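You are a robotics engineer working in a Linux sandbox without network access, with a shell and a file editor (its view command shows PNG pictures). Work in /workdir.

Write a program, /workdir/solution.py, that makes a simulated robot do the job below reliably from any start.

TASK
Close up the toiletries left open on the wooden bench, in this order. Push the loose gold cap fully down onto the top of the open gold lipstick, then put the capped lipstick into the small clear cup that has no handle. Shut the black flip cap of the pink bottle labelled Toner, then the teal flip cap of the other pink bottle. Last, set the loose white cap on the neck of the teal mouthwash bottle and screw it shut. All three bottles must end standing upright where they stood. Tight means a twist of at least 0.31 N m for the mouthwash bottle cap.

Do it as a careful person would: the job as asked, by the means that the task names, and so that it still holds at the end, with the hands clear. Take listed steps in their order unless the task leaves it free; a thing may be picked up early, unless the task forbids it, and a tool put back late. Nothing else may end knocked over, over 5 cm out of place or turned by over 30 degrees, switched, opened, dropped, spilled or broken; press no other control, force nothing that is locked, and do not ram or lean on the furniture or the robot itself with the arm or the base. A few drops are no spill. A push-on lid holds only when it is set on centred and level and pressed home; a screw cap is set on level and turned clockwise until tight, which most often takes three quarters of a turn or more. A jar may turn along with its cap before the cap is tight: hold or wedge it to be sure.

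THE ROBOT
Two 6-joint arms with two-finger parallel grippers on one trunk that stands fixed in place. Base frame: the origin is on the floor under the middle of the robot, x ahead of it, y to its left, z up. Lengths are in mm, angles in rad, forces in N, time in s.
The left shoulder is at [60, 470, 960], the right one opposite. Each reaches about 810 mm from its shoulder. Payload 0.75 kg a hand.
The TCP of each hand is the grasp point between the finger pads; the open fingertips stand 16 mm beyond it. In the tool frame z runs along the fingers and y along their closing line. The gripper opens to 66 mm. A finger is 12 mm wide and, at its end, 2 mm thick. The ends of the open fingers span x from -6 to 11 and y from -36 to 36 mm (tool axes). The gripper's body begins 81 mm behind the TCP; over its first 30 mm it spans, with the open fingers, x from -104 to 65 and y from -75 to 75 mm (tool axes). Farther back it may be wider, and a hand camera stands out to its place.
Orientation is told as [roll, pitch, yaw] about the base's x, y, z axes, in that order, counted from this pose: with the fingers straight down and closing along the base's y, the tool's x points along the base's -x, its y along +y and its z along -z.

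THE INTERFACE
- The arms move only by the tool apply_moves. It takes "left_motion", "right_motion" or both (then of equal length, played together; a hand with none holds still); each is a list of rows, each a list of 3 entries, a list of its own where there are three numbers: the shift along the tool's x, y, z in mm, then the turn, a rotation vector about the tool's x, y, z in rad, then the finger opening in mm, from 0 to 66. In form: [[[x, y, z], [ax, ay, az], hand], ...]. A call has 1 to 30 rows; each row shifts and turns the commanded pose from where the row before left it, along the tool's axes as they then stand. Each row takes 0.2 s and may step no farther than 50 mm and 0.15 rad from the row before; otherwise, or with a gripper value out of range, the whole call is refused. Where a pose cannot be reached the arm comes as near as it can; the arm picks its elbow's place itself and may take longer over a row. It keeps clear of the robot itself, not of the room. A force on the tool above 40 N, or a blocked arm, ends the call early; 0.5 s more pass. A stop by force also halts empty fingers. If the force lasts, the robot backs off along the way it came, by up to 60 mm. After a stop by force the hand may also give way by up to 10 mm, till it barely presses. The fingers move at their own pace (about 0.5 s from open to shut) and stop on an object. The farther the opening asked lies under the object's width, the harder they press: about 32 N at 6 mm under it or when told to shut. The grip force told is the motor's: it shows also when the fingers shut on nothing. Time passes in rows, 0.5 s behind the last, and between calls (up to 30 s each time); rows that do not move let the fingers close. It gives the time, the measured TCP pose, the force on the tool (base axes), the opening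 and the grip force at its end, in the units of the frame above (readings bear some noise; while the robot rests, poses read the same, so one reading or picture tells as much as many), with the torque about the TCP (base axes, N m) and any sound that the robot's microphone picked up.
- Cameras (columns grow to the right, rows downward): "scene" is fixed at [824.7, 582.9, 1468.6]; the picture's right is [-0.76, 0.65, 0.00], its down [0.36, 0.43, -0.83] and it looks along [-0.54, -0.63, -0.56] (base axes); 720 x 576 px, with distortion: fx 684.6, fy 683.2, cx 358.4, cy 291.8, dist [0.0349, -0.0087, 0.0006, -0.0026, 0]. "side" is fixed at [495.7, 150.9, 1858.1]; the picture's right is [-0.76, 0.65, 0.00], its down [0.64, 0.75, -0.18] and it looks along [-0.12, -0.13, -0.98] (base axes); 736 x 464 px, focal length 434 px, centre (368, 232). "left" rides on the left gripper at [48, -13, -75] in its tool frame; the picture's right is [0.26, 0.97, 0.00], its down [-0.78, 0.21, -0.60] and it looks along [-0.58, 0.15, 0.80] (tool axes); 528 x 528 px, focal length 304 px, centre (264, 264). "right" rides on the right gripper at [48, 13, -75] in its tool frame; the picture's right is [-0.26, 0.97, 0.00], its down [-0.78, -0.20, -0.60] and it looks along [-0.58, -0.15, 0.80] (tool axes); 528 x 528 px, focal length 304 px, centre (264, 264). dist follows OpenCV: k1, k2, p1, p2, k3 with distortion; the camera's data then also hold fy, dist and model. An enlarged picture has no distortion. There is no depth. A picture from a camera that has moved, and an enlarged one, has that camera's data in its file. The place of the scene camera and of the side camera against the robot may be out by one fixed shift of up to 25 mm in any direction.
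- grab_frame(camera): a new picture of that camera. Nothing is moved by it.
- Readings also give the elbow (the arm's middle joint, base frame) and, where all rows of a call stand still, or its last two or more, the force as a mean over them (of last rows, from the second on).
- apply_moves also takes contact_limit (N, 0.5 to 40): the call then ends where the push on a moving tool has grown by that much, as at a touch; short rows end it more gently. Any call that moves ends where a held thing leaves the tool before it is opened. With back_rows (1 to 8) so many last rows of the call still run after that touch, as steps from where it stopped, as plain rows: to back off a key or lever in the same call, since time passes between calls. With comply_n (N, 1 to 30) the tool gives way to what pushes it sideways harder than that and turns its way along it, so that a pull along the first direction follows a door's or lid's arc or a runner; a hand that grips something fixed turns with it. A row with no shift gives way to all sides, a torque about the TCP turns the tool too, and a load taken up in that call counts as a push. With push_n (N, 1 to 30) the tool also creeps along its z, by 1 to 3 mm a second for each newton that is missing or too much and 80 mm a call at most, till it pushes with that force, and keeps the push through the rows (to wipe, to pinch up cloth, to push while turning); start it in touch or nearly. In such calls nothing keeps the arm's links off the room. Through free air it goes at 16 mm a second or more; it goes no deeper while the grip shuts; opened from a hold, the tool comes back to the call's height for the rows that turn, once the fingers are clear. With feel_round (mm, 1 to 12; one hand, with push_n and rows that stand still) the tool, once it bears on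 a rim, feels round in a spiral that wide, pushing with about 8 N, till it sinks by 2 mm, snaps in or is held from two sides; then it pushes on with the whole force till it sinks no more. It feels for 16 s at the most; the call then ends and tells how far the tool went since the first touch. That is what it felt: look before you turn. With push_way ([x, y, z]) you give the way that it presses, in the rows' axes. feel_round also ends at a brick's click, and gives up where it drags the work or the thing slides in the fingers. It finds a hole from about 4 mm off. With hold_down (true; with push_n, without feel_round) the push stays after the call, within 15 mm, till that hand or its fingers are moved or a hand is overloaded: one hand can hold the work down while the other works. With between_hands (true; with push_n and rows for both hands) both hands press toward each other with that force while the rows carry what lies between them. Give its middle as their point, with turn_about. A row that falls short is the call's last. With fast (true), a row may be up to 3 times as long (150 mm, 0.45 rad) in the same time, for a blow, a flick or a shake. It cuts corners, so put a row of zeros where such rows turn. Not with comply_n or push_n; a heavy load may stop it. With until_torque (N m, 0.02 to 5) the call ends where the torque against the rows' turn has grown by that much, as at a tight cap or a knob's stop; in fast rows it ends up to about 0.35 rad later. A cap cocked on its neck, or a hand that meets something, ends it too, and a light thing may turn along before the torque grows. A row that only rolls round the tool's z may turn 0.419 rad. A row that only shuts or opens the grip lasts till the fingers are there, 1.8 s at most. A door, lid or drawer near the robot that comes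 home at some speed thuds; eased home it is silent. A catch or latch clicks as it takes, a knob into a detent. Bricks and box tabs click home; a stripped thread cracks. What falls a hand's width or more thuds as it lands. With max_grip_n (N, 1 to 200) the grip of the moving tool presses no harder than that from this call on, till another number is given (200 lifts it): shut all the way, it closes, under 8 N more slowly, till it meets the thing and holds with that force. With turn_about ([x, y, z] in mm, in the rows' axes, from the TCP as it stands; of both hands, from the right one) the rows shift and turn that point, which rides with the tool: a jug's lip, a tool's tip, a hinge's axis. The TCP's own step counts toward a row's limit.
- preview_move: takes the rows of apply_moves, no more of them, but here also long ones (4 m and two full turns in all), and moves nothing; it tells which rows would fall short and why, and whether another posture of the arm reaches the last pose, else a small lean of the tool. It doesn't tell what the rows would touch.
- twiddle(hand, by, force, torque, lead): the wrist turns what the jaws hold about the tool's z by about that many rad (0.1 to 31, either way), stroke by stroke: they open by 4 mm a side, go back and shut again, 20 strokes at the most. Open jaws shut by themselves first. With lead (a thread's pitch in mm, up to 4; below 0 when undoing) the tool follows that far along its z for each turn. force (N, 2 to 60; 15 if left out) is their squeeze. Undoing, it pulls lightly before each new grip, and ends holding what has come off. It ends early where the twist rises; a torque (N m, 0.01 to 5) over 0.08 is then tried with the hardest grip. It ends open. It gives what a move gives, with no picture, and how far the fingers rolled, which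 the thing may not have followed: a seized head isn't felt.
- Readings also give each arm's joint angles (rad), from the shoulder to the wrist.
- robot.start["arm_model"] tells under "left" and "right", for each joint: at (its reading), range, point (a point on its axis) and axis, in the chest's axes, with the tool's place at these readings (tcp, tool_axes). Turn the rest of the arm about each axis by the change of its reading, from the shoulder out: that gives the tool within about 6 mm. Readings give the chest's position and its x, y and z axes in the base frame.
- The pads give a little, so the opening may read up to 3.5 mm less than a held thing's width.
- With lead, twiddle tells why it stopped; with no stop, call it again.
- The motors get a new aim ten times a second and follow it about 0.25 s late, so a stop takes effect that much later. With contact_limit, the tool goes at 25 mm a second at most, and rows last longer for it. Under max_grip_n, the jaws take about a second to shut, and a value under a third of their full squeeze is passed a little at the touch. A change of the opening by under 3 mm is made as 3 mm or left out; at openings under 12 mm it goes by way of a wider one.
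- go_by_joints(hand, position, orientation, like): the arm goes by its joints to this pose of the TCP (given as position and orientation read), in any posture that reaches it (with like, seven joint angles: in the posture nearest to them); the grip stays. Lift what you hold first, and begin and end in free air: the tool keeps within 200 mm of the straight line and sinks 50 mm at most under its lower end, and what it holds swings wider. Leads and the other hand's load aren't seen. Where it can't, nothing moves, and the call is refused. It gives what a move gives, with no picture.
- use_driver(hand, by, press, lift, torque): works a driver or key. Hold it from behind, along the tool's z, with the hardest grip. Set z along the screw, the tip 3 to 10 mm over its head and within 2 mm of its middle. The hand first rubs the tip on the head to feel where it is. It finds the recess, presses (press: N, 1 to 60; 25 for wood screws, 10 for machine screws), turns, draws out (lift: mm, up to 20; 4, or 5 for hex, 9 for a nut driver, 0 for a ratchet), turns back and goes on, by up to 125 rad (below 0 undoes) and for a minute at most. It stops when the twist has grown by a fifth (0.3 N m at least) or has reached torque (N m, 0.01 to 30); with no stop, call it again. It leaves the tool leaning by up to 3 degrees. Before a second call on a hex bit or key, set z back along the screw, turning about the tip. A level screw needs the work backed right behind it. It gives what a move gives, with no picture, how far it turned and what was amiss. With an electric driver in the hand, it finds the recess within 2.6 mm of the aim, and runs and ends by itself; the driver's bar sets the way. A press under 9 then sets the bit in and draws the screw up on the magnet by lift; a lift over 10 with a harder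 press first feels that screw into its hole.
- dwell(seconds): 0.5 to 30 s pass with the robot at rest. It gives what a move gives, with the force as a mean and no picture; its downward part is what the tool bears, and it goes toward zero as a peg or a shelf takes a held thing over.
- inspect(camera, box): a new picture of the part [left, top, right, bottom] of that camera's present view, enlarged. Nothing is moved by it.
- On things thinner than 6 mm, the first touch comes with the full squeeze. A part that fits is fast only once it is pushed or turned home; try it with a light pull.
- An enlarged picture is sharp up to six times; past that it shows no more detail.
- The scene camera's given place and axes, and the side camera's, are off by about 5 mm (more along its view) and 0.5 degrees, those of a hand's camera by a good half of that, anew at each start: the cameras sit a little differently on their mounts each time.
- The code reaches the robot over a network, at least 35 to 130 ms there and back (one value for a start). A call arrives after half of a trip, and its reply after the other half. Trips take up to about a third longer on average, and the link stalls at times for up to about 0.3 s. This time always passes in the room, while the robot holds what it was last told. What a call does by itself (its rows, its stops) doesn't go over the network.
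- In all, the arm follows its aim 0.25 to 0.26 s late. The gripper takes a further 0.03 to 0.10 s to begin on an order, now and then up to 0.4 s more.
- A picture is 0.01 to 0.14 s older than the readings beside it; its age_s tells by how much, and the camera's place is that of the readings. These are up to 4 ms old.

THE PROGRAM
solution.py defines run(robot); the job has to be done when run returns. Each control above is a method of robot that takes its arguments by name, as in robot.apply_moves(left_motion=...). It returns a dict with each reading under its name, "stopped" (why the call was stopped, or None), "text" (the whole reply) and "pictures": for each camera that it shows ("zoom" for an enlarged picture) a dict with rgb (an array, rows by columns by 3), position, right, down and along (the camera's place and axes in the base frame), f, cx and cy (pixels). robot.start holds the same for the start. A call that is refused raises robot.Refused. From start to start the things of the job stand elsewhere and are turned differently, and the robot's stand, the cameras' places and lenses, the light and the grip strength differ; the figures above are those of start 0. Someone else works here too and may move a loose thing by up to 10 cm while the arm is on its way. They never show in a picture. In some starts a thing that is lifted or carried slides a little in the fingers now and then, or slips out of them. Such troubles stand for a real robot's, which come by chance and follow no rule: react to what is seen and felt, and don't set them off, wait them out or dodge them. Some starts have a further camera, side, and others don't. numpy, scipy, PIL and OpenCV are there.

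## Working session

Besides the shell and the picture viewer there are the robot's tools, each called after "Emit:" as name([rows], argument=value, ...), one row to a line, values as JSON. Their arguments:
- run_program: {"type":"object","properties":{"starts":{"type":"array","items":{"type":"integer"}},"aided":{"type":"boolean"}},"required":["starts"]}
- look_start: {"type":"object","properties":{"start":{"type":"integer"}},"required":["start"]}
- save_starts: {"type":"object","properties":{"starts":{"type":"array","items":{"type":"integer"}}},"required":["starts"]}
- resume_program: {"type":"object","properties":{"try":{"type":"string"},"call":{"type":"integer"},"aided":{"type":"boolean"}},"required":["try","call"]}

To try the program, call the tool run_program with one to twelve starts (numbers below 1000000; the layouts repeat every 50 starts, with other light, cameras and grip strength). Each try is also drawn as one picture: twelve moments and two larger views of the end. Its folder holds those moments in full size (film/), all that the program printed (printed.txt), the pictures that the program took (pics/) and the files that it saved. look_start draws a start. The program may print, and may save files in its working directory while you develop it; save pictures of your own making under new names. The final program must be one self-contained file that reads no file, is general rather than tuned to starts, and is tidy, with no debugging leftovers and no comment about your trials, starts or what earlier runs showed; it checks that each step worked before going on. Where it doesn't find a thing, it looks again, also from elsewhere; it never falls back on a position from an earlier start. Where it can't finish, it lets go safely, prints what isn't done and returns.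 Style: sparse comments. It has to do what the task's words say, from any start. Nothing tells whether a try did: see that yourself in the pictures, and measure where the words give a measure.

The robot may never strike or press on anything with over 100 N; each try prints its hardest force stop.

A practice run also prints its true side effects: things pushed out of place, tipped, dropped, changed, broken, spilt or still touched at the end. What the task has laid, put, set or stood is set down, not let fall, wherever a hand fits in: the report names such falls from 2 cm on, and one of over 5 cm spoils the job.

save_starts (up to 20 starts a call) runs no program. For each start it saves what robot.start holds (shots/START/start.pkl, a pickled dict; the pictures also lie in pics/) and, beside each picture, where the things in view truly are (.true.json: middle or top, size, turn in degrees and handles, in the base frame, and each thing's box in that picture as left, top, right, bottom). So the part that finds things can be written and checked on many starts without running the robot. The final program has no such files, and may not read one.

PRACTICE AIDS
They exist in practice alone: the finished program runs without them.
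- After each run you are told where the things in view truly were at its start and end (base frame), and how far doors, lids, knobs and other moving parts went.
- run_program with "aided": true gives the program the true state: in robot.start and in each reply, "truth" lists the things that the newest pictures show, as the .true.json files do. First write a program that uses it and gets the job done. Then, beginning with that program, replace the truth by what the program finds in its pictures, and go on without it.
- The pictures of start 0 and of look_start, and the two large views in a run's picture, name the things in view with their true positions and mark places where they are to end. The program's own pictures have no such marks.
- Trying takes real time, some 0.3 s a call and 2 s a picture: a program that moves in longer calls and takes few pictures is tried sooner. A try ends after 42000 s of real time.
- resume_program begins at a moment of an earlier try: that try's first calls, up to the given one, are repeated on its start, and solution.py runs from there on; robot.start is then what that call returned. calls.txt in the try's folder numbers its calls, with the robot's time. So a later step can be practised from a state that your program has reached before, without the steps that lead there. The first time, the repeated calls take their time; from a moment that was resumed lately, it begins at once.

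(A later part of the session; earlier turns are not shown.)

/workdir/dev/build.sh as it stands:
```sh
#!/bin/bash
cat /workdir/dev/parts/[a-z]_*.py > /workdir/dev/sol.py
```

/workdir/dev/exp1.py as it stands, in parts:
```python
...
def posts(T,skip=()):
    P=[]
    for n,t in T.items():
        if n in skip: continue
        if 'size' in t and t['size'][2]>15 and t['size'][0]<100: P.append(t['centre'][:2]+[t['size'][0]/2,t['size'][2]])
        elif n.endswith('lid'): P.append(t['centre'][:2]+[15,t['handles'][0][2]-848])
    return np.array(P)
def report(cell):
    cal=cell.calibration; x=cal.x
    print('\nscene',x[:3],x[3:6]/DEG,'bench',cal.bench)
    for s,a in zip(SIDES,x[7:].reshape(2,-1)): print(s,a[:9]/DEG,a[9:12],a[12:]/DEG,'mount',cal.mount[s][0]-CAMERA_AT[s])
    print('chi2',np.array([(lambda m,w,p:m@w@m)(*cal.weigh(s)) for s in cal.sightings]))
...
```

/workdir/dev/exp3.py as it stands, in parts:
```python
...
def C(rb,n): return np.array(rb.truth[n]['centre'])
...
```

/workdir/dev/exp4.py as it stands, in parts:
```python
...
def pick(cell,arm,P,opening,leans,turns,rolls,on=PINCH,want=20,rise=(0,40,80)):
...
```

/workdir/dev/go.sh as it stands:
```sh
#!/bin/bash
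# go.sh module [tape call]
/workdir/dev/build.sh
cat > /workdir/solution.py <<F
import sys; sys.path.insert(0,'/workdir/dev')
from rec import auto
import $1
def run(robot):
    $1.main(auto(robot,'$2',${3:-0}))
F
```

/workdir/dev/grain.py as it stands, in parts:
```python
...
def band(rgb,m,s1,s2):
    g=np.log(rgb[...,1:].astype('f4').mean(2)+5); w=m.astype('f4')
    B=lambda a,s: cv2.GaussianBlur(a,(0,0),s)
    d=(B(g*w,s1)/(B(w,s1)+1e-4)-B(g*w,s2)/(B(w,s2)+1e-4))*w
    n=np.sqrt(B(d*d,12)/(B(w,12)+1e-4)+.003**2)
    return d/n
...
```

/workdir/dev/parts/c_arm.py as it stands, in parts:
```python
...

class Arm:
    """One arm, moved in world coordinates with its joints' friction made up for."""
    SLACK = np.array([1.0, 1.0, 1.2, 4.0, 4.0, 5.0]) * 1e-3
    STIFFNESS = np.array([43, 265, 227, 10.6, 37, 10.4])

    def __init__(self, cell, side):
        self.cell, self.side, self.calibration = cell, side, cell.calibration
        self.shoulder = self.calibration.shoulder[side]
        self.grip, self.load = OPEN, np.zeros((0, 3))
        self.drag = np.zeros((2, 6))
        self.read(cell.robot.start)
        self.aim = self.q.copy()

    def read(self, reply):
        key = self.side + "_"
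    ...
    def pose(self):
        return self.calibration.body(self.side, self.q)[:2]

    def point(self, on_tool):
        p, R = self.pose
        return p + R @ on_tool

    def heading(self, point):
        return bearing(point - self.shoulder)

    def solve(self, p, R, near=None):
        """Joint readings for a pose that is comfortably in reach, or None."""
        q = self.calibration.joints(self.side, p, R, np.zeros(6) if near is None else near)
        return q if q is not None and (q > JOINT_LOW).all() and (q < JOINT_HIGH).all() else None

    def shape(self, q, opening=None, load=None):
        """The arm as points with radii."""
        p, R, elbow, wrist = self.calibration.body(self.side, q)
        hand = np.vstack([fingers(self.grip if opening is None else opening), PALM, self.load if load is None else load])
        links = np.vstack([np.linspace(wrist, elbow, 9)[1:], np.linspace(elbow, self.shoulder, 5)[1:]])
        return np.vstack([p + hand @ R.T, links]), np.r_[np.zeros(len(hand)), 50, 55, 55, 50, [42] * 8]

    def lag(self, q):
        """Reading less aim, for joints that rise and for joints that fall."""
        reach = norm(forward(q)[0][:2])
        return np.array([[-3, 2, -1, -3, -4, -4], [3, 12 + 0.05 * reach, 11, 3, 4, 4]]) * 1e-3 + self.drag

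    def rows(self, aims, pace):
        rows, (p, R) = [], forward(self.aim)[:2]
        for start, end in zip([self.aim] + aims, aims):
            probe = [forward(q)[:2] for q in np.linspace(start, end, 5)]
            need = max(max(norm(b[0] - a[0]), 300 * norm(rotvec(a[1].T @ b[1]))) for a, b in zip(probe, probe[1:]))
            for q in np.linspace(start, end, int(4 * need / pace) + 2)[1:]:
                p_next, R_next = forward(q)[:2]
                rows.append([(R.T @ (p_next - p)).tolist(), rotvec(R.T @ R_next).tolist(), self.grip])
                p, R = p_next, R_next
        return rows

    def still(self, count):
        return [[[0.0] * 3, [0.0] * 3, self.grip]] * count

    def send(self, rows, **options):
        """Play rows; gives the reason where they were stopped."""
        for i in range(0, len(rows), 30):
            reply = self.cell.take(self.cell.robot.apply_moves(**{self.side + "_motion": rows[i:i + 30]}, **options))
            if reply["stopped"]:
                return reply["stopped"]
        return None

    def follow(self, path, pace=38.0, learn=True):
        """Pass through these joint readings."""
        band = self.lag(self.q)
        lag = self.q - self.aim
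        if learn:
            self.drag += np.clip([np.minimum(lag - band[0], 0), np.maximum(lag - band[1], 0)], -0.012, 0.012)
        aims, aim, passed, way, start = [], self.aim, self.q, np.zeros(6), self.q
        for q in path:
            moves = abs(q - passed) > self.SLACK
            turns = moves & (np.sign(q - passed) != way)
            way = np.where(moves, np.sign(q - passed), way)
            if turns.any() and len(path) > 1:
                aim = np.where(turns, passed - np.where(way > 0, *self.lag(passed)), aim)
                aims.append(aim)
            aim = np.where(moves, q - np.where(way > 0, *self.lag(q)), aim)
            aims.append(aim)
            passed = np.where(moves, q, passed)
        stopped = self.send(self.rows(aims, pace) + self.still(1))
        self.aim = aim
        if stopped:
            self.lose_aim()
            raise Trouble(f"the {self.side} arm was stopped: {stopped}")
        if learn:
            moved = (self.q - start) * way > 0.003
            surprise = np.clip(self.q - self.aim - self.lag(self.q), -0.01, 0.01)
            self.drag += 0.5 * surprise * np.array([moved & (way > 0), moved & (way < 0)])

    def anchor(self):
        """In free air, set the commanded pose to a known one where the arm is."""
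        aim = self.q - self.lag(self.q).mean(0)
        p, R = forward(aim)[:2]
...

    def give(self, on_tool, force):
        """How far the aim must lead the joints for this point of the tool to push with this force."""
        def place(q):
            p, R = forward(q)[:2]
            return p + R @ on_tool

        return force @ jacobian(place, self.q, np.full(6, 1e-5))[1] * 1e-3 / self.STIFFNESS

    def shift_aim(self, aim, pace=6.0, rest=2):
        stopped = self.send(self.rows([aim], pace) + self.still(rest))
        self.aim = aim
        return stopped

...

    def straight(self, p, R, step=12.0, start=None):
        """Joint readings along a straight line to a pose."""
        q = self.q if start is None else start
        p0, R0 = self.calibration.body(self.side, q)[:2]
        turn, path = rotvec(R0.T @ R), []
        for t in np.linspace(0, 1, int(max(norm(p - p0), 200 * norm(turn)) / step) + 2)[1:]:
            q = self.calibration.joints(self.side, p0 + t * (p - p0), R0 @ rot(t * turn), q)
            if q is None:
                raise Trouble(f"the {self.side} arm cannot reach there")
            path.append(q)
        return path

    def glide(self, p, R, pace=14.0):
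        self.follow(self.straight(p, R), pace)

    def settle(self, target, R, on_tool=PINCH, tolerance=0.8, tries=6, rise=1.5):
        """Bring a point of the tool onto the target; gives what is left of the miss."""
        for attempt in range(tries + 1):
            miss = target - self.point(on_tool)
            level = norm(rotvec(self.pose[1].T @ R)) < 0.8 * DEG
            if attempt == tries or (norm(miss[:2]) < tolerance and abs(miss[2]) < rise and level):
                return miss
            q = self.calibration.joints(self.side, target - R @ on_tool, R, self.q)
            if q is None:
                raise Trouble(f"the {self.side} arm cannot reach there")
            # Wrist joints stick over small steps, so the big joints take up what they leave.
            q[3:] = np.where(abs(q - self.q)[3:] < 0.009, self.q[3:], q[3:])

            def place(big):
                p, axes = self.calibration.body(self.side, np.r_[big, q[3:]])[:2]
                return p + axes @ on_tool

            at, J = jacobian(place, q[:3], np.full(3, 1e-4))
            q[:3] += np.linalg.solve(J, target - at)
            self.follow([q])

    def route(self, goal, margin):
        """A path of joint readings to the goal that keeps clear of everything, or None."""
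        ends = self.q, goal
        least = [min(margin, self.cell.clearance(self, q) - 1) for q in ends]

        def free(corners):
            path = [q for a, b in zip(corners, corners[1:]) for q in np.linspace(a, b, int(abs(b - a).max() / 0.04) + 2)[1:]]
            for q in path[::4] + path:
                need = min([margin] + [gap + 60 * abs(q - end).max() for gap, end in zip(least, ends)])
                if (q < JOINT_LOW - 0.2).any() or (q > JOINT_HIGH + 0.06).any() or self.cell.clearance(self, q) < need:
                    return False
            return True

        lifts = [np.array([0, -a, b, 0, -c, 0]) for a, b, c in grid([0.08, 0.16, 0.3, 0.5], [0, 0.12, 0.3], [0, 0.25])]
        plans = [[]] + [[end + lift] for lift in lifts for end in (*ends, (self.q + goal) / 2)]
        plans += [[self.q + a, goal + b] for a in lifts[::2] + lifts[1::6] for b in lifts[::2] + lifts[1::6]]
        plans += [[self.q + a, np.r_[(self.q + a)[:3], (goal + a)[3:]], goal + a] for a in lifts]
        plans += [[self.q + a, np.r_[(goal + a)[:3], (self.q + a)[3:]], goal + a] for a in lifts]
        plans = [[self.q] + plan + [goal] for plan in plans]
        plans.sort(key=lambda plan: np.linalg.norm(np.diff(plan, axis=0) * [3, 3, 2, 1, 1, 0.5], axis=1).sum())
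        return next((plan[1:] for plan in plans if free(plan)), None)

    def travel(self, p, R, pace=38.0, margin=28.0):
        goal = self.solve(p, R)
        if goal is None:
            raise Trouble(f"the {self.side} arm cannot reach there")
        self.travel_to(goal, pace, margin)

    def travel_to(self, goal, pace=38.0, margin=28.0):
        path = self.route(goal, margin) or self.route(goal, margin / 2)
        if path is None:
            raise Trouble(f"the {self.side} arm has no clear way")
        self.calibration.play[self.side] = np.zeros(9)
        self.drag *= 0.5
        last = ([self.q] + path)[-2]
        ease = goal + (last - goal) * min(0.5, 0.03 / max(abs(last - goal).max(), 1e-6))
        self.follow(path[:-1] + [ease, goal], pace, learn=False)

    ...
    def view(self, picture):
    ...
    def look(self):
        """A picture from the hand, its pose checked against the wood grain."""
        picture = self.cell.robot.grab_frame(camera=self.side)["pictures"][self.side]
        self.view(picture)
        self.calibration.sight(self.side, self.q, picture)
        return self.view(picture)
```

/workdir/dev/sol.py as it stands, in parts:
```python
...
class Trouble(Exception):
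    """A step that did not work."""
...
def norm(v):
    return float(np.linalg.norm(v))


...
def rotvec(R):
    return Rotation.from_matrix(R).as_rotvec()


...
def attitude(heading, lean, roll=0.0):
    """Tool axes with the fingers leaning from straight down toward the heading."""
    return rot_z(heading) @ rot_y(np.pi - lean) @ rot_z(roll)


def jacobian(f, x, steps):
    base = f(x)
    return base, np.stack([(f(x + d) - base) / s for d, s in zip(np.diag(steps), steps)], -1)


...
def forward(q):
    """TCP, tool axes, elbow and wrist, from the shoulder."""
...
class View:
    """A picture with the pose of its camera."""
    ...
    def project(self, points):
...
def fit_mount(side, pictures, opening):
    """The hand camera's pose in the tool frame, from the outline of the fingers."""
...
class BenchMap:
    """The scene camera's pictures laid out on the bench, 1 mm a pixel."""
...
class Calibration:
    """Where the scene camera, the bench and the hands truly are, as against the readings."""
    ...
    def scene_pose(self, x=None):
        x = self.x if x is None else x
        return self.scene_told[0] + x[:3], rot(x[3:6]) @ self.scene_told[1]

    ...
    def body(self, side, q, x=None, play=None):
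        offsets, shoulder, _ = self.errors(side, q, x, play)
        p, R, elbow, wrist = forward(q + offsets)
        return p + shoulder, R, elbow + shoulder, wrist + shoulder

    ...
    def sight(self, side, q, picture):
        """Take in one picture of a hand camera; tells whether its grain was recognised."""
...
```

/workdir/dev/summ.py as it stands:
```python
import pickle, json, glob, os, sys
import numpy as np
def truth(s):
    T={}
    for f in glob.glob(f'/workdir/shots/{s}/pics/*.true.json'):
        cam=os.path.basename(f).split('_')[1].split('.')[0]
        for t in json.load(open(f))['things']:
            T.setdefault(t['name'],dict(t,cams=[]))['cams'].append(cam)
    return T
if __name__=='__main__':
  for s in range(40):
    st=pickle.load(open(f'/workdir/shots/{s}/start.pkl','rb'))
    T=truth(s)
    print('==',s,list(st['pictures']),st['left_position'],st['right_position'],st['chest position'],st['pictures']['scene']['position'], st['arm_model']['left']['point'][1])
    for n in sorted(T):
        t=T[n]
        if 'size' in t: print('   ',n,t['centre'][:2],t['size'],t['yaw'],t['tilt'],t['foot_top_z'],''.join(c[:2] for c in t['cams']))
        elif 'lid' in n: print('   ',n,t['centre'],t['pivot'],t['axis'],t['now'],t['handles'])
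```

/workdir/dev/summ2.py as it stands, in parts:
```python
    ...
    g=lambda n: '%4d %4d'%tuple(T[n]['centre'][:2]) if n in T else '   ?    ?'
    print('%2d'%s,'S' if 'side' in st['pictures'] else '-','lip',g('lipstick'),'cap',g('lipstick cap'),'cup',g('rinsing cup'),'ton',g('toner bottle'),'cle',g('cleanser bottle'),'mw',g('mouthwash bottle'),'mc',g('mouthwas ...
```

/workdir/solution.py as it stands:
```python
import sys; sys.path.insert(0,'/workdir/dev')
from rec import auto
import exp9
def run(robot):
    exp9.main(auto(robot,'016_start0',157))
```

```bash
cd /workdir/dev; cat exp1.py exp2.py exp3.py exp4.py exp8.py exp9.py tile.py an3.py
```

```text
from sol import *
import time
np.set_printoptions(precision=2,suppress=True,linewidth=200)
def posts(T,skip=()):
    P=[]
    for n,t in T.items():
        if n in skip: continue
        if 'size' in t and t['size'][2]>15 and t['size'][0]<100: P.append(t['centre'][:2]+[t['size'][0]/2,t['size'][2]])
        elif n.endswith('lid'): P.append(t['centre'][:2]+[15,t['handles'][0][2]-848])
    return np.array(P)
def report(cell):
    cal=cell.calibration; x=cal.x
    print('\nscene',x[:3],x[3:6]/DEG,'bench',cal.bench)
    for s,a in zip(SIDES,x[7:].reshape(2,-1)): print(s,a[:9]/DEG,a[9:12],a[12:]/DEG,'mount',cal.mount[s][0]-CAMERA_AT[s])
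    print('chi2',np.array([(lambda m,w,p:m@w@m)(*cal.weigh(s)) for s in cal.sightings]))
def main(rb):
    t=time.time(); cell=Cell(rb); cell.survey(); report(cell); print('t',time.time()-t,rb.t,rb.n)
    return cell
from exp1 import *
from PIL import Image
def show(rb,*names):
    out=[]
    for n in names:
        t=rb.truth[n]
        out.append(f"{n}: c{np.array(t['centre'])} "+' '.join(f"{k}={t[k]}" for k in ('tilt','yaw','now','foot_top_z') if k in t))
    return ' | '.join(out)
def snap(rb,cell,P,name,half=45,cam='scene'):
    v=View(rb.start['pictures']['scene'],*cell.calibration.scene_pose()); u=v.project(np.array(P,float))
    z=rb.inspect(camera=cam,box=[int(u[0]-half),int(u[1]-half),int(u[0]+half),int(u[1]+half)])['pictures']['zoom']
    Image.fromarray(z['rgb']).save(name+'.png')
TIP=np.array([3.5,0,15.5])
def lid(rb,cell,arm,name,lean):
    T=rb.truth; b=T[name]; l=T[name+' lid']; print(l)
    c=np.array(b['centre']); piv=np.array(l['pivot']); d=unit((c-piv)*[1,1,0])
    arm.set_grip(0)
    R=attitude(arm.heading(c),lean)
    def at(a,r=27): return piv+r*(np.cos(a*DEG)*d+np.sin(a*DEG)*UP)
    cell.posts=posts(T)
    p0=piv-22*d+27*UP
    arm.travel(p0+45*UP-R@TIP,R); arm.look()
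    arm.glide(p0-R@TIP,R); print('miss',arm.settle(p0,R,TIP)); v=arm.look(); snap(rb,cell,piv,'a0')
    for i,(x,z) in enumerate([(-12,27),(-7,27),(-2,27),(5,26),(12,24),(18,20),(22,15),(24,11)]):
        p=piv+x*d+z*UP; arm.glide(p-R@TIP,R,pace=4); snap(rb,cell,piv,f'a{i+1}')
        print(x,z,(arm.point(TIP)-piv)@np.c_[d,np.cross(UP,d),UP],arm.force,show(rb,name,name+' lid'))
    for n in (3,6,10,15,20):
        s=arm.send(arm.still(6),push_n=n,push_way=(arm.pose[1].T@-UP).tolist()); print(n,(arm.point(TIP)-piv)@np.c_[d,np.cross(UP,d),UP],arm.force,show(rb,name,name+' lid'),'\n',cell.reply['text'][-400:] if n==3 else '', {k:v for k,v in cell.reply.items() if 'sound' in k or 'heard' in k})
        print('lag',(arm.q-arm.aim)*1e3)
    snap(rb,cell,piv,'b0')
    arm.send([[ (arm.pose[1].T@UP*10).tolist(),[0,0,0],0]]*4+arm.still(2)); print((arm.point(TIP)-piv)@np.c_[d,np.cross(UP,d),UP],arm.force,show(rb,name,name+' lid'))
    print(cell.reply.keys())
def main(rb):
    cell=Cell(rb); cell.survey()
    lid(rb,cell,cell.arms['right'],'cleanser bottle',0.3)
from exp2 import *
def C(rb,n): return np.array(rb.truth[n]['centre'])
def st(rb,arm,tag,*names): print(f'[{rb.n}]',tag,'pinch',arm.point(PINCH),'lag',((arm.q-arm.aim)*1e3).round(),'F',arm.force.round(),'op',arm.opening,arm.cell.reply.get('heard',''),show(rb,*names))
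def main(rb):
    cell=Cell(rb); cell.survey(); print()
    arm=cell.arms['left']; N=('lipstick cap','lipstick')
    st(rb,arm,'before'); t=rb.t; arm.anchor(); st(rb,arm,f'anchored {rb.t-t}')
    cell.posts=posts(rb.truth)
    cap=C(rb,N[0]); lip=C(rb,N[1]); R=attitude(arm.heading(cap),0)
    arm.set_grip(45)
    g=cap*[1,1,0]+UP*(850+32)
    arm.travel(g+70*UP-R@PINCH,R); arm.look(); st(rb,arm,'over',*N)
    arm.glide(g+25*UP-R@PINCH,R); print(arm.settle(g+25*UP,R)); arm.look(); st(rb,arm,'near',*N)
    arm.glide(g-R@PINCH,R,6); print(arm.settle(g,R)); arm.look(); st(rb,arm,'at',*N)
    arm.set_grip(0); arm.look(); st(rb,arm,'shut',*N); print(cell.reply['left_grip_force'])
    arm.glide(g+80*UP-R@PINCH,R); arm.look(); st(rb,arm,'lifted',*N)
    p,Rn=arm.pose; print('cap in tool',Rn.T@(C(rb,N[0])-p),rb.truth[N[0]])
    R=attitude(arm.heading(lip),0); g=lip*[1,1,0]+UP*(850+68+32+12)
    cell.posts=posts(rb.truth,N)
    arm.travel(g+15*UP-R@PINCH,R); arm.glide(g-R@PINCH,R,6); print(arm.settle(g,R)); arm.look(); snap(rb,cell,lip+30*UP,'c0'); st(rb,arm,'above',*N)
    for i,d in enumerate((12,22,32,42,50,55)):
        arm.glide(g-d*UP-R@PINCH,R,3); arm.settle(g-d*UP,R,tries=1,rise=3); arm.look(); snap(rb,cell,lip+30*UP,f'c{i+1}'); st(rb,arm,f'down {d}',*N)
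    a0=arm.aim.copy()
    for F in (4,8,12,16,20,25):
        arm.shift_aim(a0+arm.give(PINCH,-UP*F)); snap(rb,cell,lip+30*UP,f'f{F}'); st(rb,arm,f'F {F}',*N)
    arm.shift_aim(a0); st(rb,arm,'relaxed',*N)
    arm.glide(g-R@PINCH,R,6); arm.look(); snap(rb,cell,lip+30*UP,'g'); st(rb,arm,'up',*N)
from exp3 import *
def pick(cell,arm,P,opening,leans,turns,rolls,on=PINCH,want=20,rise=(0,40,80)):
    best=None
    for lean,turn,roll in grid(leans,turns,rolls):
        R=attitude(arm.heading(P)+turn,lean,roll-turn*np.cos(lean)*0)
        qs=[arm.solve(P+UP*h-R@on,R) for h in rise]
        if any(q is None for q in qs): continue
        g=min(cell.clearance(arm,q,opening,bench=False) for q in qs)
        sc=min(g,want)-20*abs(lean-leans[0])-1*abs(qs[0][5])-2*abs(qs[0][3])
        if best is None or sc>best[0]: best=sc,g,R,(lean,turn,roll)
    print('pick',best[1],np.array(best[3])); return best[2]
AX=np.array([0,0,11.])
def part1(rb):
    cell=Cell(rb); cell.survey(); print()
    arm=cell.arms['right']; N=('mouthwash bottle cap','mouthwash bottle')
    arm.anchor(); cell.arms['left'].anchor()
    cap=C(rb,N[0]); bot=C(rb,N[1]); cell.posts=posts(rb.truth,N[:1])
    g=cap*[1,1,0]+UP*(850+9)
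    R=pick(cell,arm,g,45,[0,0.1,0.2,0.3],np.arange(-3,3.1,0.5)*0,np.arange(-2.6,2.7,0.2),AX)
    arm.set_grip(45)
    arm.travel(g+70*UP-R@AX,R); arm.look(); st(rb,arm,'over',*N)
    arm.glide(g+25*UP-R@AX,R); print(arm.settle(g+25*UP,R,AX)); arm.look(); st(rb,arm,'near',*N)
    arm.glide(g-R@AX,R,6); print(arm.settle(g,R,AX)); arm.look(); st(rb,arm,'at',*N)
    arm.set_grip(0); arm.look(); st(rb,arm,'shut',*N)
    arm.glide(g+80*UP-R@AX,R); arm.look(); st(rb,arm,'lifted',*N)
    p,Rn=arm.pose; print('cap in tool',Rn.T@(C(rb,N[0])-p))
    R=attitude(arm.heading(bot),0,0); g=bot*[1,1,0]+UP*(850+168+9+8)
    arm.travel(g+35*UP-R@AX,R); arm.look(); arm.glide(g-R@AX,R,6); print(arm.settle(g,R,AX,0.5)); arm.look(); snap(rb,cell,bot+80*UP,'c0'); st(rb,arm,'above',*N)
    for i,d in enumerate((6,12,18)):
        arm.glide(g-d*UP-R@AX,R,3); arm.look(); snap(rb,cell,bot+80*UP,f'c{i+1}'); st(rb,arm,f'down {d}',*N)
    return cell,arm,N,bot
def main(rb):
    cell,arm,N,bot=part1(rb)
    print('MARK',rb.n)
    for i in range(8):
        q=arm.aim+[0,0,0,0,0,0.3]; arm.shift_aim(q,pace=20); snap(rb,cell,bot+80*UP,f't{i}'); st(rb,arm,f'turn {i} M {arm.moment}',*N)
from exp4 import *
from an3 import series
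def jump(rb,run):
    cell=Cell(rb); cell.survey(); print()
    while rb.n<rb.upto:
        nm,kw,_=rb.tape[rb.n+1]; r=getattr(rb,nm)(**kw)
        if 'left_position' in r: cell.take(r)
        for s in SIDES:
            if s+'_motion' in kw: cell.arms[s].grip=kw[s+'_motion'][-1][2]
    for s in SIDES:
        S=[x for x in series(run,s) if x[0]<=rb.upto]
        if S: cell.arms[s].aim=S[-1][2]
    return cell
def main(rb):
    cell=jump(rb,'012_start0'); arm=cell.arms['right']; L=cell.arms['left']; N=('mouthwash bottle cap','mouthwash bottle')
    st(rb,arm,'resumed',*N); bot=C(rb,N[1])
    arm.shift_aim(arm.q-np.array([0,20,4,0,4,0])*1e-3); st(rb,arm,'unloaded',*N)
    arm.set_grip(45); st(rb,arm,'open',*N); p,Rn=arm.pose; arm.glide(p+40*UP,Rn); arm.look(); snap(rb,cell,bot+80*UP,'c5'); st(rb,arm,'up',*N)
    bot=C(rb,N[1]); h=bot*[1,1,0]+UP*(850+90); on=np.array([3,0,6.])
    R=attitude(L.heading(h),1.4); cell.posts=posts(rb.truth)
    L.travel(h-R[:,2]*60-R@on,R); L.glide(h-R[:,2]*25-R@on,R,6); print(L.settle(h-R[:,2]*25,R,on)); L.look()
    L.glide(h-R@on,R,6); print(L.settle(h,R,on)); st(rb,L,'around',*N); L.set_grip(0); L.look(); st(rb,L,'held',*N)
    cap=C(rb,N[0]); R=attitude(arm.heading(cap),0,0); g=cap+UP*1
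    arm.glide(g+35*UP-R@AX,R); arm.look(); arm.glide(g-R@AX,R,6); print(arm.settle(g,R,AX,0.5)); arm.look(); st(rb,arm,'around cap',*N)
    print('MARK',rb.n)
    for i in range(4):
        r=cell.take(rb.twiddle(hand='right',by=3.0,force=20,torque=0.4,lead=3)); print(r['text'][:300],'...',r['text'][-500:]); arm.look(); snap(rb,cell,bot+80*UP,f't{i}'); st(rb,arm,f'turn {i} M {arm.moment}',*N)
    print([k for k in r if 'left' not in k],rb.truth[N[0]])
from exp8 import *
def main(rb):
    cell=jump(rb,'016_start0'); arm=cell.arms['right']; L=cell.arms['left']; N=('mouthwash bottle cap','mouthwash bottle')
    def s(tag): print(rb.n,tag,f'q5 {arm.q[5]:.3f} lag5 {(arm.q-arm.aim)[5]*1e3:.0f} Mz {arm.moment[2]} ML {L.moment[2]} op {arm.opening} gf {cell.reply["right_grip_force"]}',arm.point(AX),cell.reply.get('heard',''),C(rb,N[0]),rb.truth[N[0]]['yaw'],rb.truth[N[1]]['yaw'],rb.truth[N[1]]['tilt'])
    arm.set_grip(40); s('open'); arm.shift_aim(arm.aim-[0,0,0,0,0,3.0],pace=40); s('back'); arm.set_grip(0); s('shut')
    for i in range(34):
        arm.shift_aim(arm.aim+[0,0,0,0,0,0.1],pace=40); s('')
    arm.look()
import sys,cv2,numpy as np,os
# usage: tile.py ncols height files...
n=int(sys.argv[1]); H=int(sys.argv[2]); ims=[]
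for f in sys.argv[3:]:
    im=cv2.imread(f); im=cv2.resize(im,(int(im.shape[1]*H/im.shape[0]),H),interpolation=cv2.INTER_AREA)
    cv2.putText(im,os.path.basename(f)[:-4],(4,16),0,0.55,(0,255,255),1); ims.append(im)
W=max(i.shape[1] for i in ims)
ims=[np.pad(i,((0,0),(0,W-i.shape[1]),(0,0))) for i in ims]
while len(ims)%n: ims.append(ims[0]*0)
cv2.imwrite('/tmp/m.png',np.vstack([np.hstack(ims[i:i+n]) for i in range(0,len(ims),n)]))
from sol import *
from rec import *
import sys
np.set_printoptions(precision=1,suppress=True,linewidth=220)
def series(run,side):
    T=load(run); st=unpack(T[0][2])
    class R: start=st
    c=Cell(R); a=c.arms[side]; p,Rr=forward(a.q)[:2]; out=[]; known=False
    for i,(n,kw,r) in enumerate(T):
        if n=='go_by_joints' and kw['hand']==side:
            p=np.array(kw['position'])-a.shoulder; Rr=Rotation.from_euler('xyz',kw['orientation']).as_matrix()*[-1,1,-1]; known=True
        elif n!='apply_moves' or side+'_motion' not in kw: continue
        for s,t,g in kw.get(side+'_motion',[]): p=p+Rr@s; Rr=Rr@rot(t)
        a.read(r); aim=inverse(p,Rr,a.q)
        if known: out.append((i,a.q.copy(),aim,a.force,len(kw.get(side+'_motion',[])),r['stopped']))
    return out
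if __name__=='__main__':
    S=series(sys.argv[1],sys.argv[2])
    for (i,q,aim,F,n,st),prev in zip(S[1:],S):
        print(i,n,'daim',((aim-prev[2])*1e3).round().astype(int),'dq',((q-prev[1])*1e3).round().astype(int),'lag',((q-aim)*1e3).round().astype(int),'F',F,st or '')
```

View /workdir/start0/pics/000_scene.png

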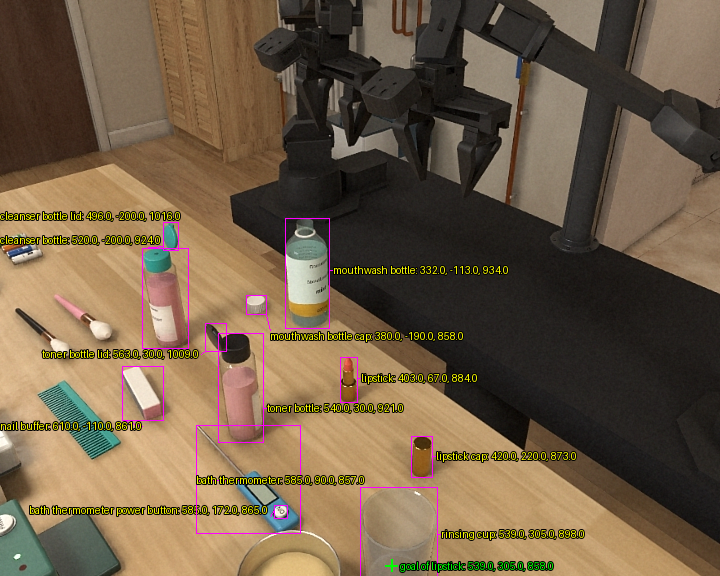

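```bash
cd /workdir/dev; python - <<'E'
import re
s=open('parts/c_arm.py').read()
a=s.index('    def lag(self, q):'); b=s.index('    def rows(self')
s=s[:a]+'''    def lag(self, q, way=0):
        """Reading less aim for joints that rise (1), fall (-1) or rest in the middle of their friction band (0)."""
        reach = norm(forward(q)[3][:2])
        rising, falling = np.array([[-3, 3, -6, -2, 0, -4], [3, 0.095 * reach, 14, 2, 8, 4]]) * 1e-3 + self.drag
        return (rising + falling) / 2 + way * (rising - falling) / 2

'''+s[b:]
a=s.index('    def rows(self'); b=s.index('    def still(')
s=s[:a]+'''    def rows(self, aim, pace):
        """Rows that take the commanded pose on to these joint angles."""
        probe = [forward(q)[:2] for q in np.linspace(self.aim, aim, 5)]
        need = max(max(norm(b[0] - a[0]), 300 * norm(rotvec(a[1].T @ b[1]))) for a, b in zip(probe, probe[1:]))
        poses = [forward(q)[:2] for q in np.linspace(self.aim, aim, int(4 * need / pace) + 2)]
        self.aim = aim
        return [[(R.T @ (p_next - p)).tolist(), rotvec(R.T @ R_next).tolist(), self.grip]
                for (p, R), (p_next, R_next) in zip(poses, poses[1:])]

'''+s[b:]
a=s.index('    def send('); b=s.index('    def give(')
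s=s[:a]+'''    def send(self, rows, **options):
        for i in range(0, len(rows), 30):
            reply = self.cell.take(self.cell.robot.apply_moves(**{self.side + "_motion": rows[i:i + 30]}, **options))
            if reply["stopped"]:
                self.aim, self.anchored = self.q.copy(), False
                raise Trouble(f"the {self.side} arm was stopped: {reply['stopped']}")

    def follow(self, path, pace=FAST, learn=True):
        """Pass through these joint readings, then rest in the middle of the friction bands."""
        rows, passed, way = [], self.q, np.zeros(6)
        for q in path:
            moves = abs(q - passed) > self.SLACK
            turned = np.where(moves, np.sign(q - passed), way)
            if (turned != way).any() and len(path) > 1:
                rows += self.rows(passed - self.lag(passed, turned), FAST)
            way, passed = turned, np.where(moves, q, passed)
            # The controller ignores very small steps, so an idle shoulder is stirred within its friction band.
            stir = np.array([0, 0.01 * (way[1] == 0), 0, 0, 0, 0])
            rows += self.rows(passed - self.lag(passed, way) - stir, pace)
        drive = self.aim
        self.send(rows + self.still(2) + self.rows(passed - self.lag(passed), FAST))
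        self.cell.log.append((self.side, self.q, drive, way, passed, learn))
        if learn:
            self.drag += 0.6 * np.clip(self.q - passed, -0.01, 0.01) * np.array([way > 0, way < 0])

    def relax(self):
        self.send(self.rows(self.q - self.lag(self.q), FAST) + self.still(1))

    def anchor(self):
        """In free air, set the commanded pose to a known one where the arm is."""
        aim = self.q - self.lag(self.q)
        p, R = forward(aim)[:2]
        self.cell.take(self.cell.robot.go_by_joints(
            hand=self.side, position=(p + self.shoulder).tolist(), like=self.joint_angles,
            orientation=Rotation.from_matrix(R * [-1, 1, -1]).as_euler("xyz").tolist()))
        self.aim, self.anchored = aim, True

'''+s[b:]
a=s.index('    def shift_aim('); b=s.index('    def straight(')
s=s[:a]+s[b:]
a=s.index('    def settle('); b=s.index('    def route(')
s=s[:a]+'''    def nudge(self, target, R, on_tool, learn=True, lock=False):
        """One small step that brings a point of the tool onto the target, at some cost in attitude."""
        def misses(q):
            p, axes = self.calibration.body(self.side, q)[:2]
            return np.r_[p + axes @ on_tool - target, 25 * rotvec(R.T @ axes)]

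        miss, J = jacobian(misses, self.q, np.full(6, 1e-4))
        J[:, 1] *= not lock
        for _ in range(2):
            step = -np.linalg.solve(J.T @ J + 100 * np.eye(6), J.T @ miss)
            J = J * (abs(step) > self.SLACK)
        self.follow([self.q + step], learn=learn)

    def settle(self, target, R, on_tool=PINCH, tolerance=0.8, rise=1.5, tries=8, lock=True):
        for attempt in range(tries):
            miss = target - self.point(on_tool)
            print(miss.round(1), end="")
            if norm(miss[:2]) < tolerance and abs(miss[2]) < rise:
                break
            self.nudge(target, R, on_tool, lock=lock and norm(miss) < 3)
        print()

'''+s[b:]
s=s.replace('''        self.calibration.play[self.side] = np.zeros(9)
        self.drag *= 0.5
''','''        if not self.anchored:
            self.anchor()
        self.calibration.play[self.side] = np.zeros(9)
''').replace("pace, learn=False)","pace)").replace("pace=38.0","pace=FAST")
s=s.replace("        self.aim = self.q.copy()\n\n    def read","        self.aim, self.anchored = self.q.copy(), False\n\n    def read")
s=s.replace("SLACK = np.array([1.0, 1.0, 1.2, 4.0, 4.0, 5.0]) * 1e-3","SLACK = np.array([0.6, 0.6, 0.6, 1.0, 1.0, 5.0]) * 1e-3")
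s=s.replace("\nclass Arm:","\nFAST = 38.0\n\n\nclass Arm:")
open('parts/c_arm.py','w').write(s)
E
cat > parts/d_cell.py <<'E'


# x, y (mirrored for the right hand), height, turn, lean, roll
SURVEY = [(300, 300, 255, 0, 0, 0), (330, 130, 255, 0, 0.05, -0.6), (430, 250, 245, 1.3, 0.3, 1.2), (310, 20, 255, 0, 0.35, 0.3),
          (470, 60, 260, 0, 0.55, -1.9), (480, 230, 255, 0, 0.2, -2.3), (420, 330, 250, -1.0, 0.45, 0.2)]


class Cell:
    def __init__(self, robot):
        self.robot = robot
        self.calibration = Calibration(robot.start)
        self.arms = {side: Arm(self, side) for side in SIDES}
        self.posts, self.blanket = np.zeros((0, 4)), 0
        self.log = []

    def take(self, reply):
        for arm in self.arms.values():
            arm.read(reply)
        self.reply = reply
        return reply

    def other(self, arm):
        return self.arms[SIDES[1 - SIDES.index(arm.side)]]

    def clearance(self, arm, q, opening=None, load=None, bench=True):
        points, radii = arm.shape(q, opening, load)
        gap = np.maximum(points[:, 2] - radii - self.calibration.bench - self.blanket, 240 - points[:, 0] - radii).min()
        gap = gap if bench else gap + 25
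        for x, y, r, top in self.posts:
            out, over = np.hypot(points[:, 0] - x, points[:, 1] - y) - r, points[:, 2] - top - self.calibration.bench
            gap = min(gap, (np.where((out > 0) & (over > 0), np.hypot(out, over), np.maximum(out, over)) - radii).min())
        return gap

    def park(self, arm):
        p = arm.shoulder * [1, 1, 0] + [250, 0, self.calibration.bench + 290]
        arm.travel(p, attitude(0, 0.25))

    def survey(self):
        cal = self.calibration
        self.blanket = 190
        for arm in self.arms.values():
            self.park(arm)
        h, w = self.robot.start["pictures"]["scene"]["rgb"].shape[:2]
        zooms = [self.robot.inspect(camera="scene", box=[i * w // 3, j * h // 3, (i + 1) * w // 3, (j + 1) * h // 3])["pictures"]["zoom"]
                 for i in range(3) for j in range(3)]
        scene = self.robot.grab_frame(camera="scene")["pictures"]["scene"]
        cal.map = BenchMap(zooms, cal.bench)
        shots = []
        for arm in self.arms.values():
            s, pictures = np.sign(arm.shoulder[1]), []
            for x, y, z, turn, lean, roll in SURVEY:
                p = np.array([x, s * y, cal.bench + z])
                arm.travel(p, attitude(arm.heading(p) + s * turn, lean, s * roll))
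                pictures.append(self.robot.grab_frame(camera=arm.side)["pictures"][arm.side])
                shots.append((arm, pictures[-1], arm.q))
            cal.mount[arm.side] = fit_mount(arm.side, pictures, arm.opening)
            self.park(arm)
        for arm, picture, q in shots:
            print(cal.sight(arm.side, q, picture), end=" ")
        self.blanket = 0
        self.shots, self.zooms, self.scene = shots, zooms, scene
E
cat > col1.py <<'E'
from exp4 import *
import pickle
def main(rb):
    cell=Cell(rb); cell.survey(); report(cell); cal=cell.calibration
    data=dict(views=[],truth=None)
    def keep(tag,v,arm=None):
        pic=dict(v.picture,rgb=cv2.imencode('.png',v.rgb)[1])
        data['views'].append(dict(tag=tag,pic=pic,p=v.p,R=v.R,camera=v.camera,q=None if arm is None else arm.q,opening=None if arm is None else arm.opening,
            tool=None if arm is None else arm.pose,truth=dict(rb.truth)))
    for arm,pic,q in cell.shots:
        q0=arm.q; arm.q=q; keep('survey',arm.view(pic),arm); arm.q=q0
    for z in cell.zooms: keep('tile',View(z,*cal.scene_pose(),'scene'))
    keep('scene',View(cell.scene,*cal.scene_pose(),'scene'))
    def zoom(tag,arm,v,P,size):
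        u=v.project(P); h=max(size*v.f/norm(P-v.p),44); u=np.clip(u,h,v.size-h)
        z=rb.inspect(camera=v.camera,box=[int(u[0]-h),int(u[1]-h),int(u[0]+h),int(u[1]+h)])['pictures']['zoom']
        keep(tag+' zoom',View(z,v.p,v.R,v.camera),arm)
    k=0
    for name,side,z,hs,size in (('lipstick cap','left',32,(75,25),45),('lipstick','left',68+44,(40,0),55),('rinsing cup','left',95+70,(30,),80),('toner bottle',None,175,(60,),55),
                         ('cleanser bottle','right',182,(60,),55),('mouthwash bottle cap','right',9,(80,25),40),('mouthwash bottle','right',168+17,(50,0),45)):
        try:
            c=C(rb,name); side=side or ('left' if c[1]>0 else 'right'); arm=cell.arms[side]
            if side=='right' and k==0 or side=='right' and cell.arms['left'].point(PINCH)[1]<400: cell.posts=posts(rb.truth); cell.park(cell.arms['left'])
            cell.posts=posts(rb.truth); g=c*[1,1,0]+UP*(cal.bench+z)
            R=pick(cell,arm,g+UP*hs[-1],66,np.arange(0,1.0,0.1),[0],np.arange(-1.5,1.6,0.3),PINCH,rise=(0,hs[0]-hs[-1]+5))
            for i,h in enumerate(hs):
                if i==0: arm.travel(g+h*UP-R@PINCH,R)
                else:
                    arm.glide(g+(h+16)*UP-R@PINCH,R); k+=1; print(name,'lock',k%2,end=' '); arm.settle(g+(h+16)*UP,R,tolerance=0.3,rise=1,lock=k%2)
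                    print('  down',end='')
                    for d in range(14,-1,-2):
                        arm.nudge(g+(h+d)*UP,R,PINCH); print((g+(h+d)*UP-arm.point(PINCH)).round(1),end='')
                    print(' att',rotvec(R.T@arm.pose[1])/DEG)
                n=len(cal.sightings); v=arm.look(); keep(f'{name} {h}',v,arm); print(name,h,'sight',len(cal.sightings)-n,'moved',C(rb,name)-c)
                t=rb.truth[name]; top=c*[1,1,0]+UP*(850+t['size'][2]*(0.5 if t['size'][2]<100 else 1.0))
                zoom(f'{name} {h}',arm,v,top,size)
            zoom(name+' scene',None,View(cell.scene,*cal.scene_pose(),'scene'),top,size)
            arm.glide(g+(hs[0]+5)*UP-R@PINCH,R)
        except Trouble as e: print(name,'TROUBLE',e)
        except Exception as e:
            import traceback; traceback.print_exc()
    data.update(bench=cal.bench,log=cell.log,x=cal.x,mount=cal.mount); report(cell)
    pickle.dump(data,open('data.pkl','wb')); print('time',rb.t,rb.n)
E
./go.sh col1; python summ.py 2>/dev/null | head -50
```

```text
== 0 ['scene', 'right', 'left', 'side'] [275.0, 93.5, 1140.4] [263.1, -121.4, 1141.5] [0.1, -0.0, 960.0] [ 824.7  582.9 1468.6] [60.0, 470.0, 0.0]
    bath thermometer [585.0, 90.0] [200.0, 28.0, 14.0] -90.0 0 [850.0, 864.0] siscrile
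    cleanser bottle [520.0, -200.0] [44.0, 44.0, 149.0] 90.0 0 [850.0, 999.0] siscrile
    cleanser bottle lid [496.0, -200.0, 1016.0] [502.0, -200.0, 999.0] [0.0, -1.0, 0.0] 100.0 [[492.0, -200.0, 1035.0]]
    lipstick [403.0, 67.0] [21.0, 21.0, 68.0] -78.0 0 [850.0, 918.0] siscrile
    lipstick cap [420.0, 220.0] [21.0, 21.0, 46.0] 90.0 0 [850.0, 896.0] siscrile
    mouthwash bottle [332.0, -113.0] [60.0, 60.0, 168.0] -174.0 0 [850.0, 1018.0] siscrile
    mouthwash bottle cap [380.0, -190.0] [29.0, 29.0, 16.0] 90.0 0 [850.0, 866.0] siscrile
    nail buffer [610.0, -110.0] [90.0, 24.0, 22.0] 82.0 0 [850.0, 872.0] siscrile
    rinsing cup [539.0, 305.0] [72.0, 72.0, 95.0] -80.0 0 [850.0, 945.0] siscrile
    toner bottle [540.0, 30.0] [42.0, 42.0, 142.0] -90.0 0 [850.0, 992.0] siscrile
    toner bottle lid [563.0, 30.0, 1009.0] [557.0, 30.0, 992.0] [0.0, 1.0, 0.0] 100.0 [[567.0, 30.0, 1026.0]]
== 1 ['scene', 'right', 'left', 'side'] [269.6, 637.8, 1133.7] [309.7, -172.7, 1141.4] [-0.1, -0.1, 960.0] [ 789.5  813.2 1662.2] [60.0, 470.0, 0.0]
    cleanser bottle [570.0, -250.0] [44.0, 44.0, 149.0] 90.0 0 [850.0, 999.0] siscrile
    cleanser bottle lid [546.0, -250.0, 1016.0] [552.0, -250.0, 999.0] [0.0, -1.0, 0.0] 100.0 [[542.0, -250.0, 1035.0]]
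    lipstick [522.0, 58.0] [21.0, 21.0, 68.0] 151.0 0 [850.0, 918.0] siscrile
    mouthwash bottle [394.0, 2.0] [60.0, 60.0, 168.0] -107.0 0 [850.0, 1018.0] siscrile
    mouthwash bottle cap [430.0, -240.0] [29.0, 29.0, 16.0] 90.0 0 [850.0, 866.0] siscrile
    rinsing cup [523.0, 277.0] [72.0, 72.0, 95.0] -149.0 0 [850.0, 945.0] siscrile
    toner bottle [590.0, -20.0] [42.0, 42.0, 142.0] -90.0 0 [850.0, 992.0] siscrile
    toner bottle lid [613.0, -20.0, 1009.0] [607.0, -20.0, 992.0] [0.0, 1.0, 0.0] 100.0 [[617.0, -20.0, 1026.0]]
== 2 ['scene', 'right', 'left', 'side'] [276.6, 88.7, 1141.0] [300.1, -187.4, 1141.5] [0.0, 0.1, 960.0] [ 827.8  311.2 1696.9] [60.0, 470.0, 0.0]
    cleanser bottle [570.0, -250.0] [44.0, 44.0, 149.0] 90.0 0 [850.0, 999.0] siscrile
    cleanser bottle lid [546.0, -250.0, 1016.0] [552.0, -250.0, 999.0] [0.0, -1.0, 0.0] 100.0 [[542.0, -250.0, 1035.0]]
    lipstick [366.0, 93.0] [21.0, 21.0, 68.0] 58.0 0 [850.0, 918.0] siscrile
    lipstick cap [470.0, 170.0] [21.0, 21.0, 46.0] 90.0 0 [850.0, 896.0] siscrile
    mouthwash bottle [515.0, -47.0] [60.0, 60.0, 168.0] 21.0 0 [850.0, 1018.0] siscrile
    mouthwash bottle cap [430.0, -240.0] [29.0, 29.0, 16.0] 90.0 0 [850.0, 866.0] siscrile
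    rinsing cup [536.0, 259.0] [72.0, 72.0, 95.0] -135.0 0 [850.0, 945.0] siscrile
    toner bottle [590.0, -20.0] [42.0, 42.0, 142.0] -90.0 0 [850.0, 992.0] siscrile
    toner bottle lid [613.0, -20.0, 1009.0] [607.0, -20.0, 992.0] [0.0, 1.0, 0.0] 100.0 [[617.0, -20.0, 1026.0]]
== 3 ['scene', 'right', 'left', 'side'] [281.6, 71.6, 1140.8] [254.1, -139.0, 1164.7] [-0.0, 0.0, 959.9] [ 773.3 -423.3 1633.9] [60.0, 470.0, 0.0]
    bath thermometer [585.0, -10.0] [200.0, 28.0, 14.0] -90.0 0 [850.0, 864.0] siscrile
    cleanser bottle [520.0, -300.0] [44.0, 44.0, 149.0] 90.0 0 [850.0, 999.0] siscrile
    cleanser bottle lid [496.0, -300.0, 1016.0] [502.0, -300.0, 999.0] [0.0, -1.0, 0.0] 100.0 [[492.0, -300.0, 1035.0]]
    lipstick [506.0, 89.0] [21.0, 21.0, 68.0] 38.0 0 [850.0, 918.0] siscrile
    lipstick cap [420.0, 120.0] [21.0, 21.0, 46.0] 90.0 0 [850.0, 896.0] siscrile
    mouthwash bottle [504.0, -186.0] [60.0, 60.0, 168.0] 60.0 0 [850.0, 1018.0] siscrile
    mouthwash bottle cap [380.0, -290.0] [29.0, 29.0, 16.0] 90.0 0 [850.0, 866.0] siscrile
    rinsing cup [488.0, 249.0] [72.0, 72.0, 95.0] -176.0 0 [850.0, 945.0] siscrile
    toner bottle [540.0, -70.0] [42.0, 42.0, 142.0] -90.0 0 [850.0, 992.0] siscrile
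    toner bottle lid [563.0, -70.0, 1009.0] [557.0, -70.0, 992.0] [0.0, 1.0, 0.0] 100.0 [[567.0, -70.0, 1026.0]]
== 4 ['scene', 'right', 'left', 'side'] [276.2, 90.5, 1141.3] [293.9, -198.6, 1142.1] [0.1, 0.1, 959.9] [ 693.6 -479.9 1592.5] [60.0, 470.0, 0.0]
    bath thermometer [585.0, 40.0] [200.0, 28.0, 14.0] -90.0 0 [850.0, 864.0] siscrile
    blusher brush [600.0, -390.0] [170.0, 29.0, 26.0] 95.0 0 [850.0, 876.0] siscrile
    cleanser bottle [520.0, -250.0] [44.0, 44.0, 149.0] 90.0 0 [850.0, 999.0] siscrile
    cleanser bottle lid [496.0, -250.0, 1016.0] [502.0, -250.0, 999.0] [0.0, -1.0, 0.0] 100.0 [[492.0, -250.0, 1035.0]]
    lipstick [487.0, 49.0] [21.0, 21.0, 68.0] 28.0 0 [850.0, 918.0] siscrile
    lipstick cap [420.0, 170.0] [21.0, 21.0, 46.0] 90.0 0 [850.0, 896.0] siscrile
    mouthwash bottle [383.0, -30.0] [60.0, 60.0, 168.0] -140.0 0 [850.0, 1018.0] siscrile
```

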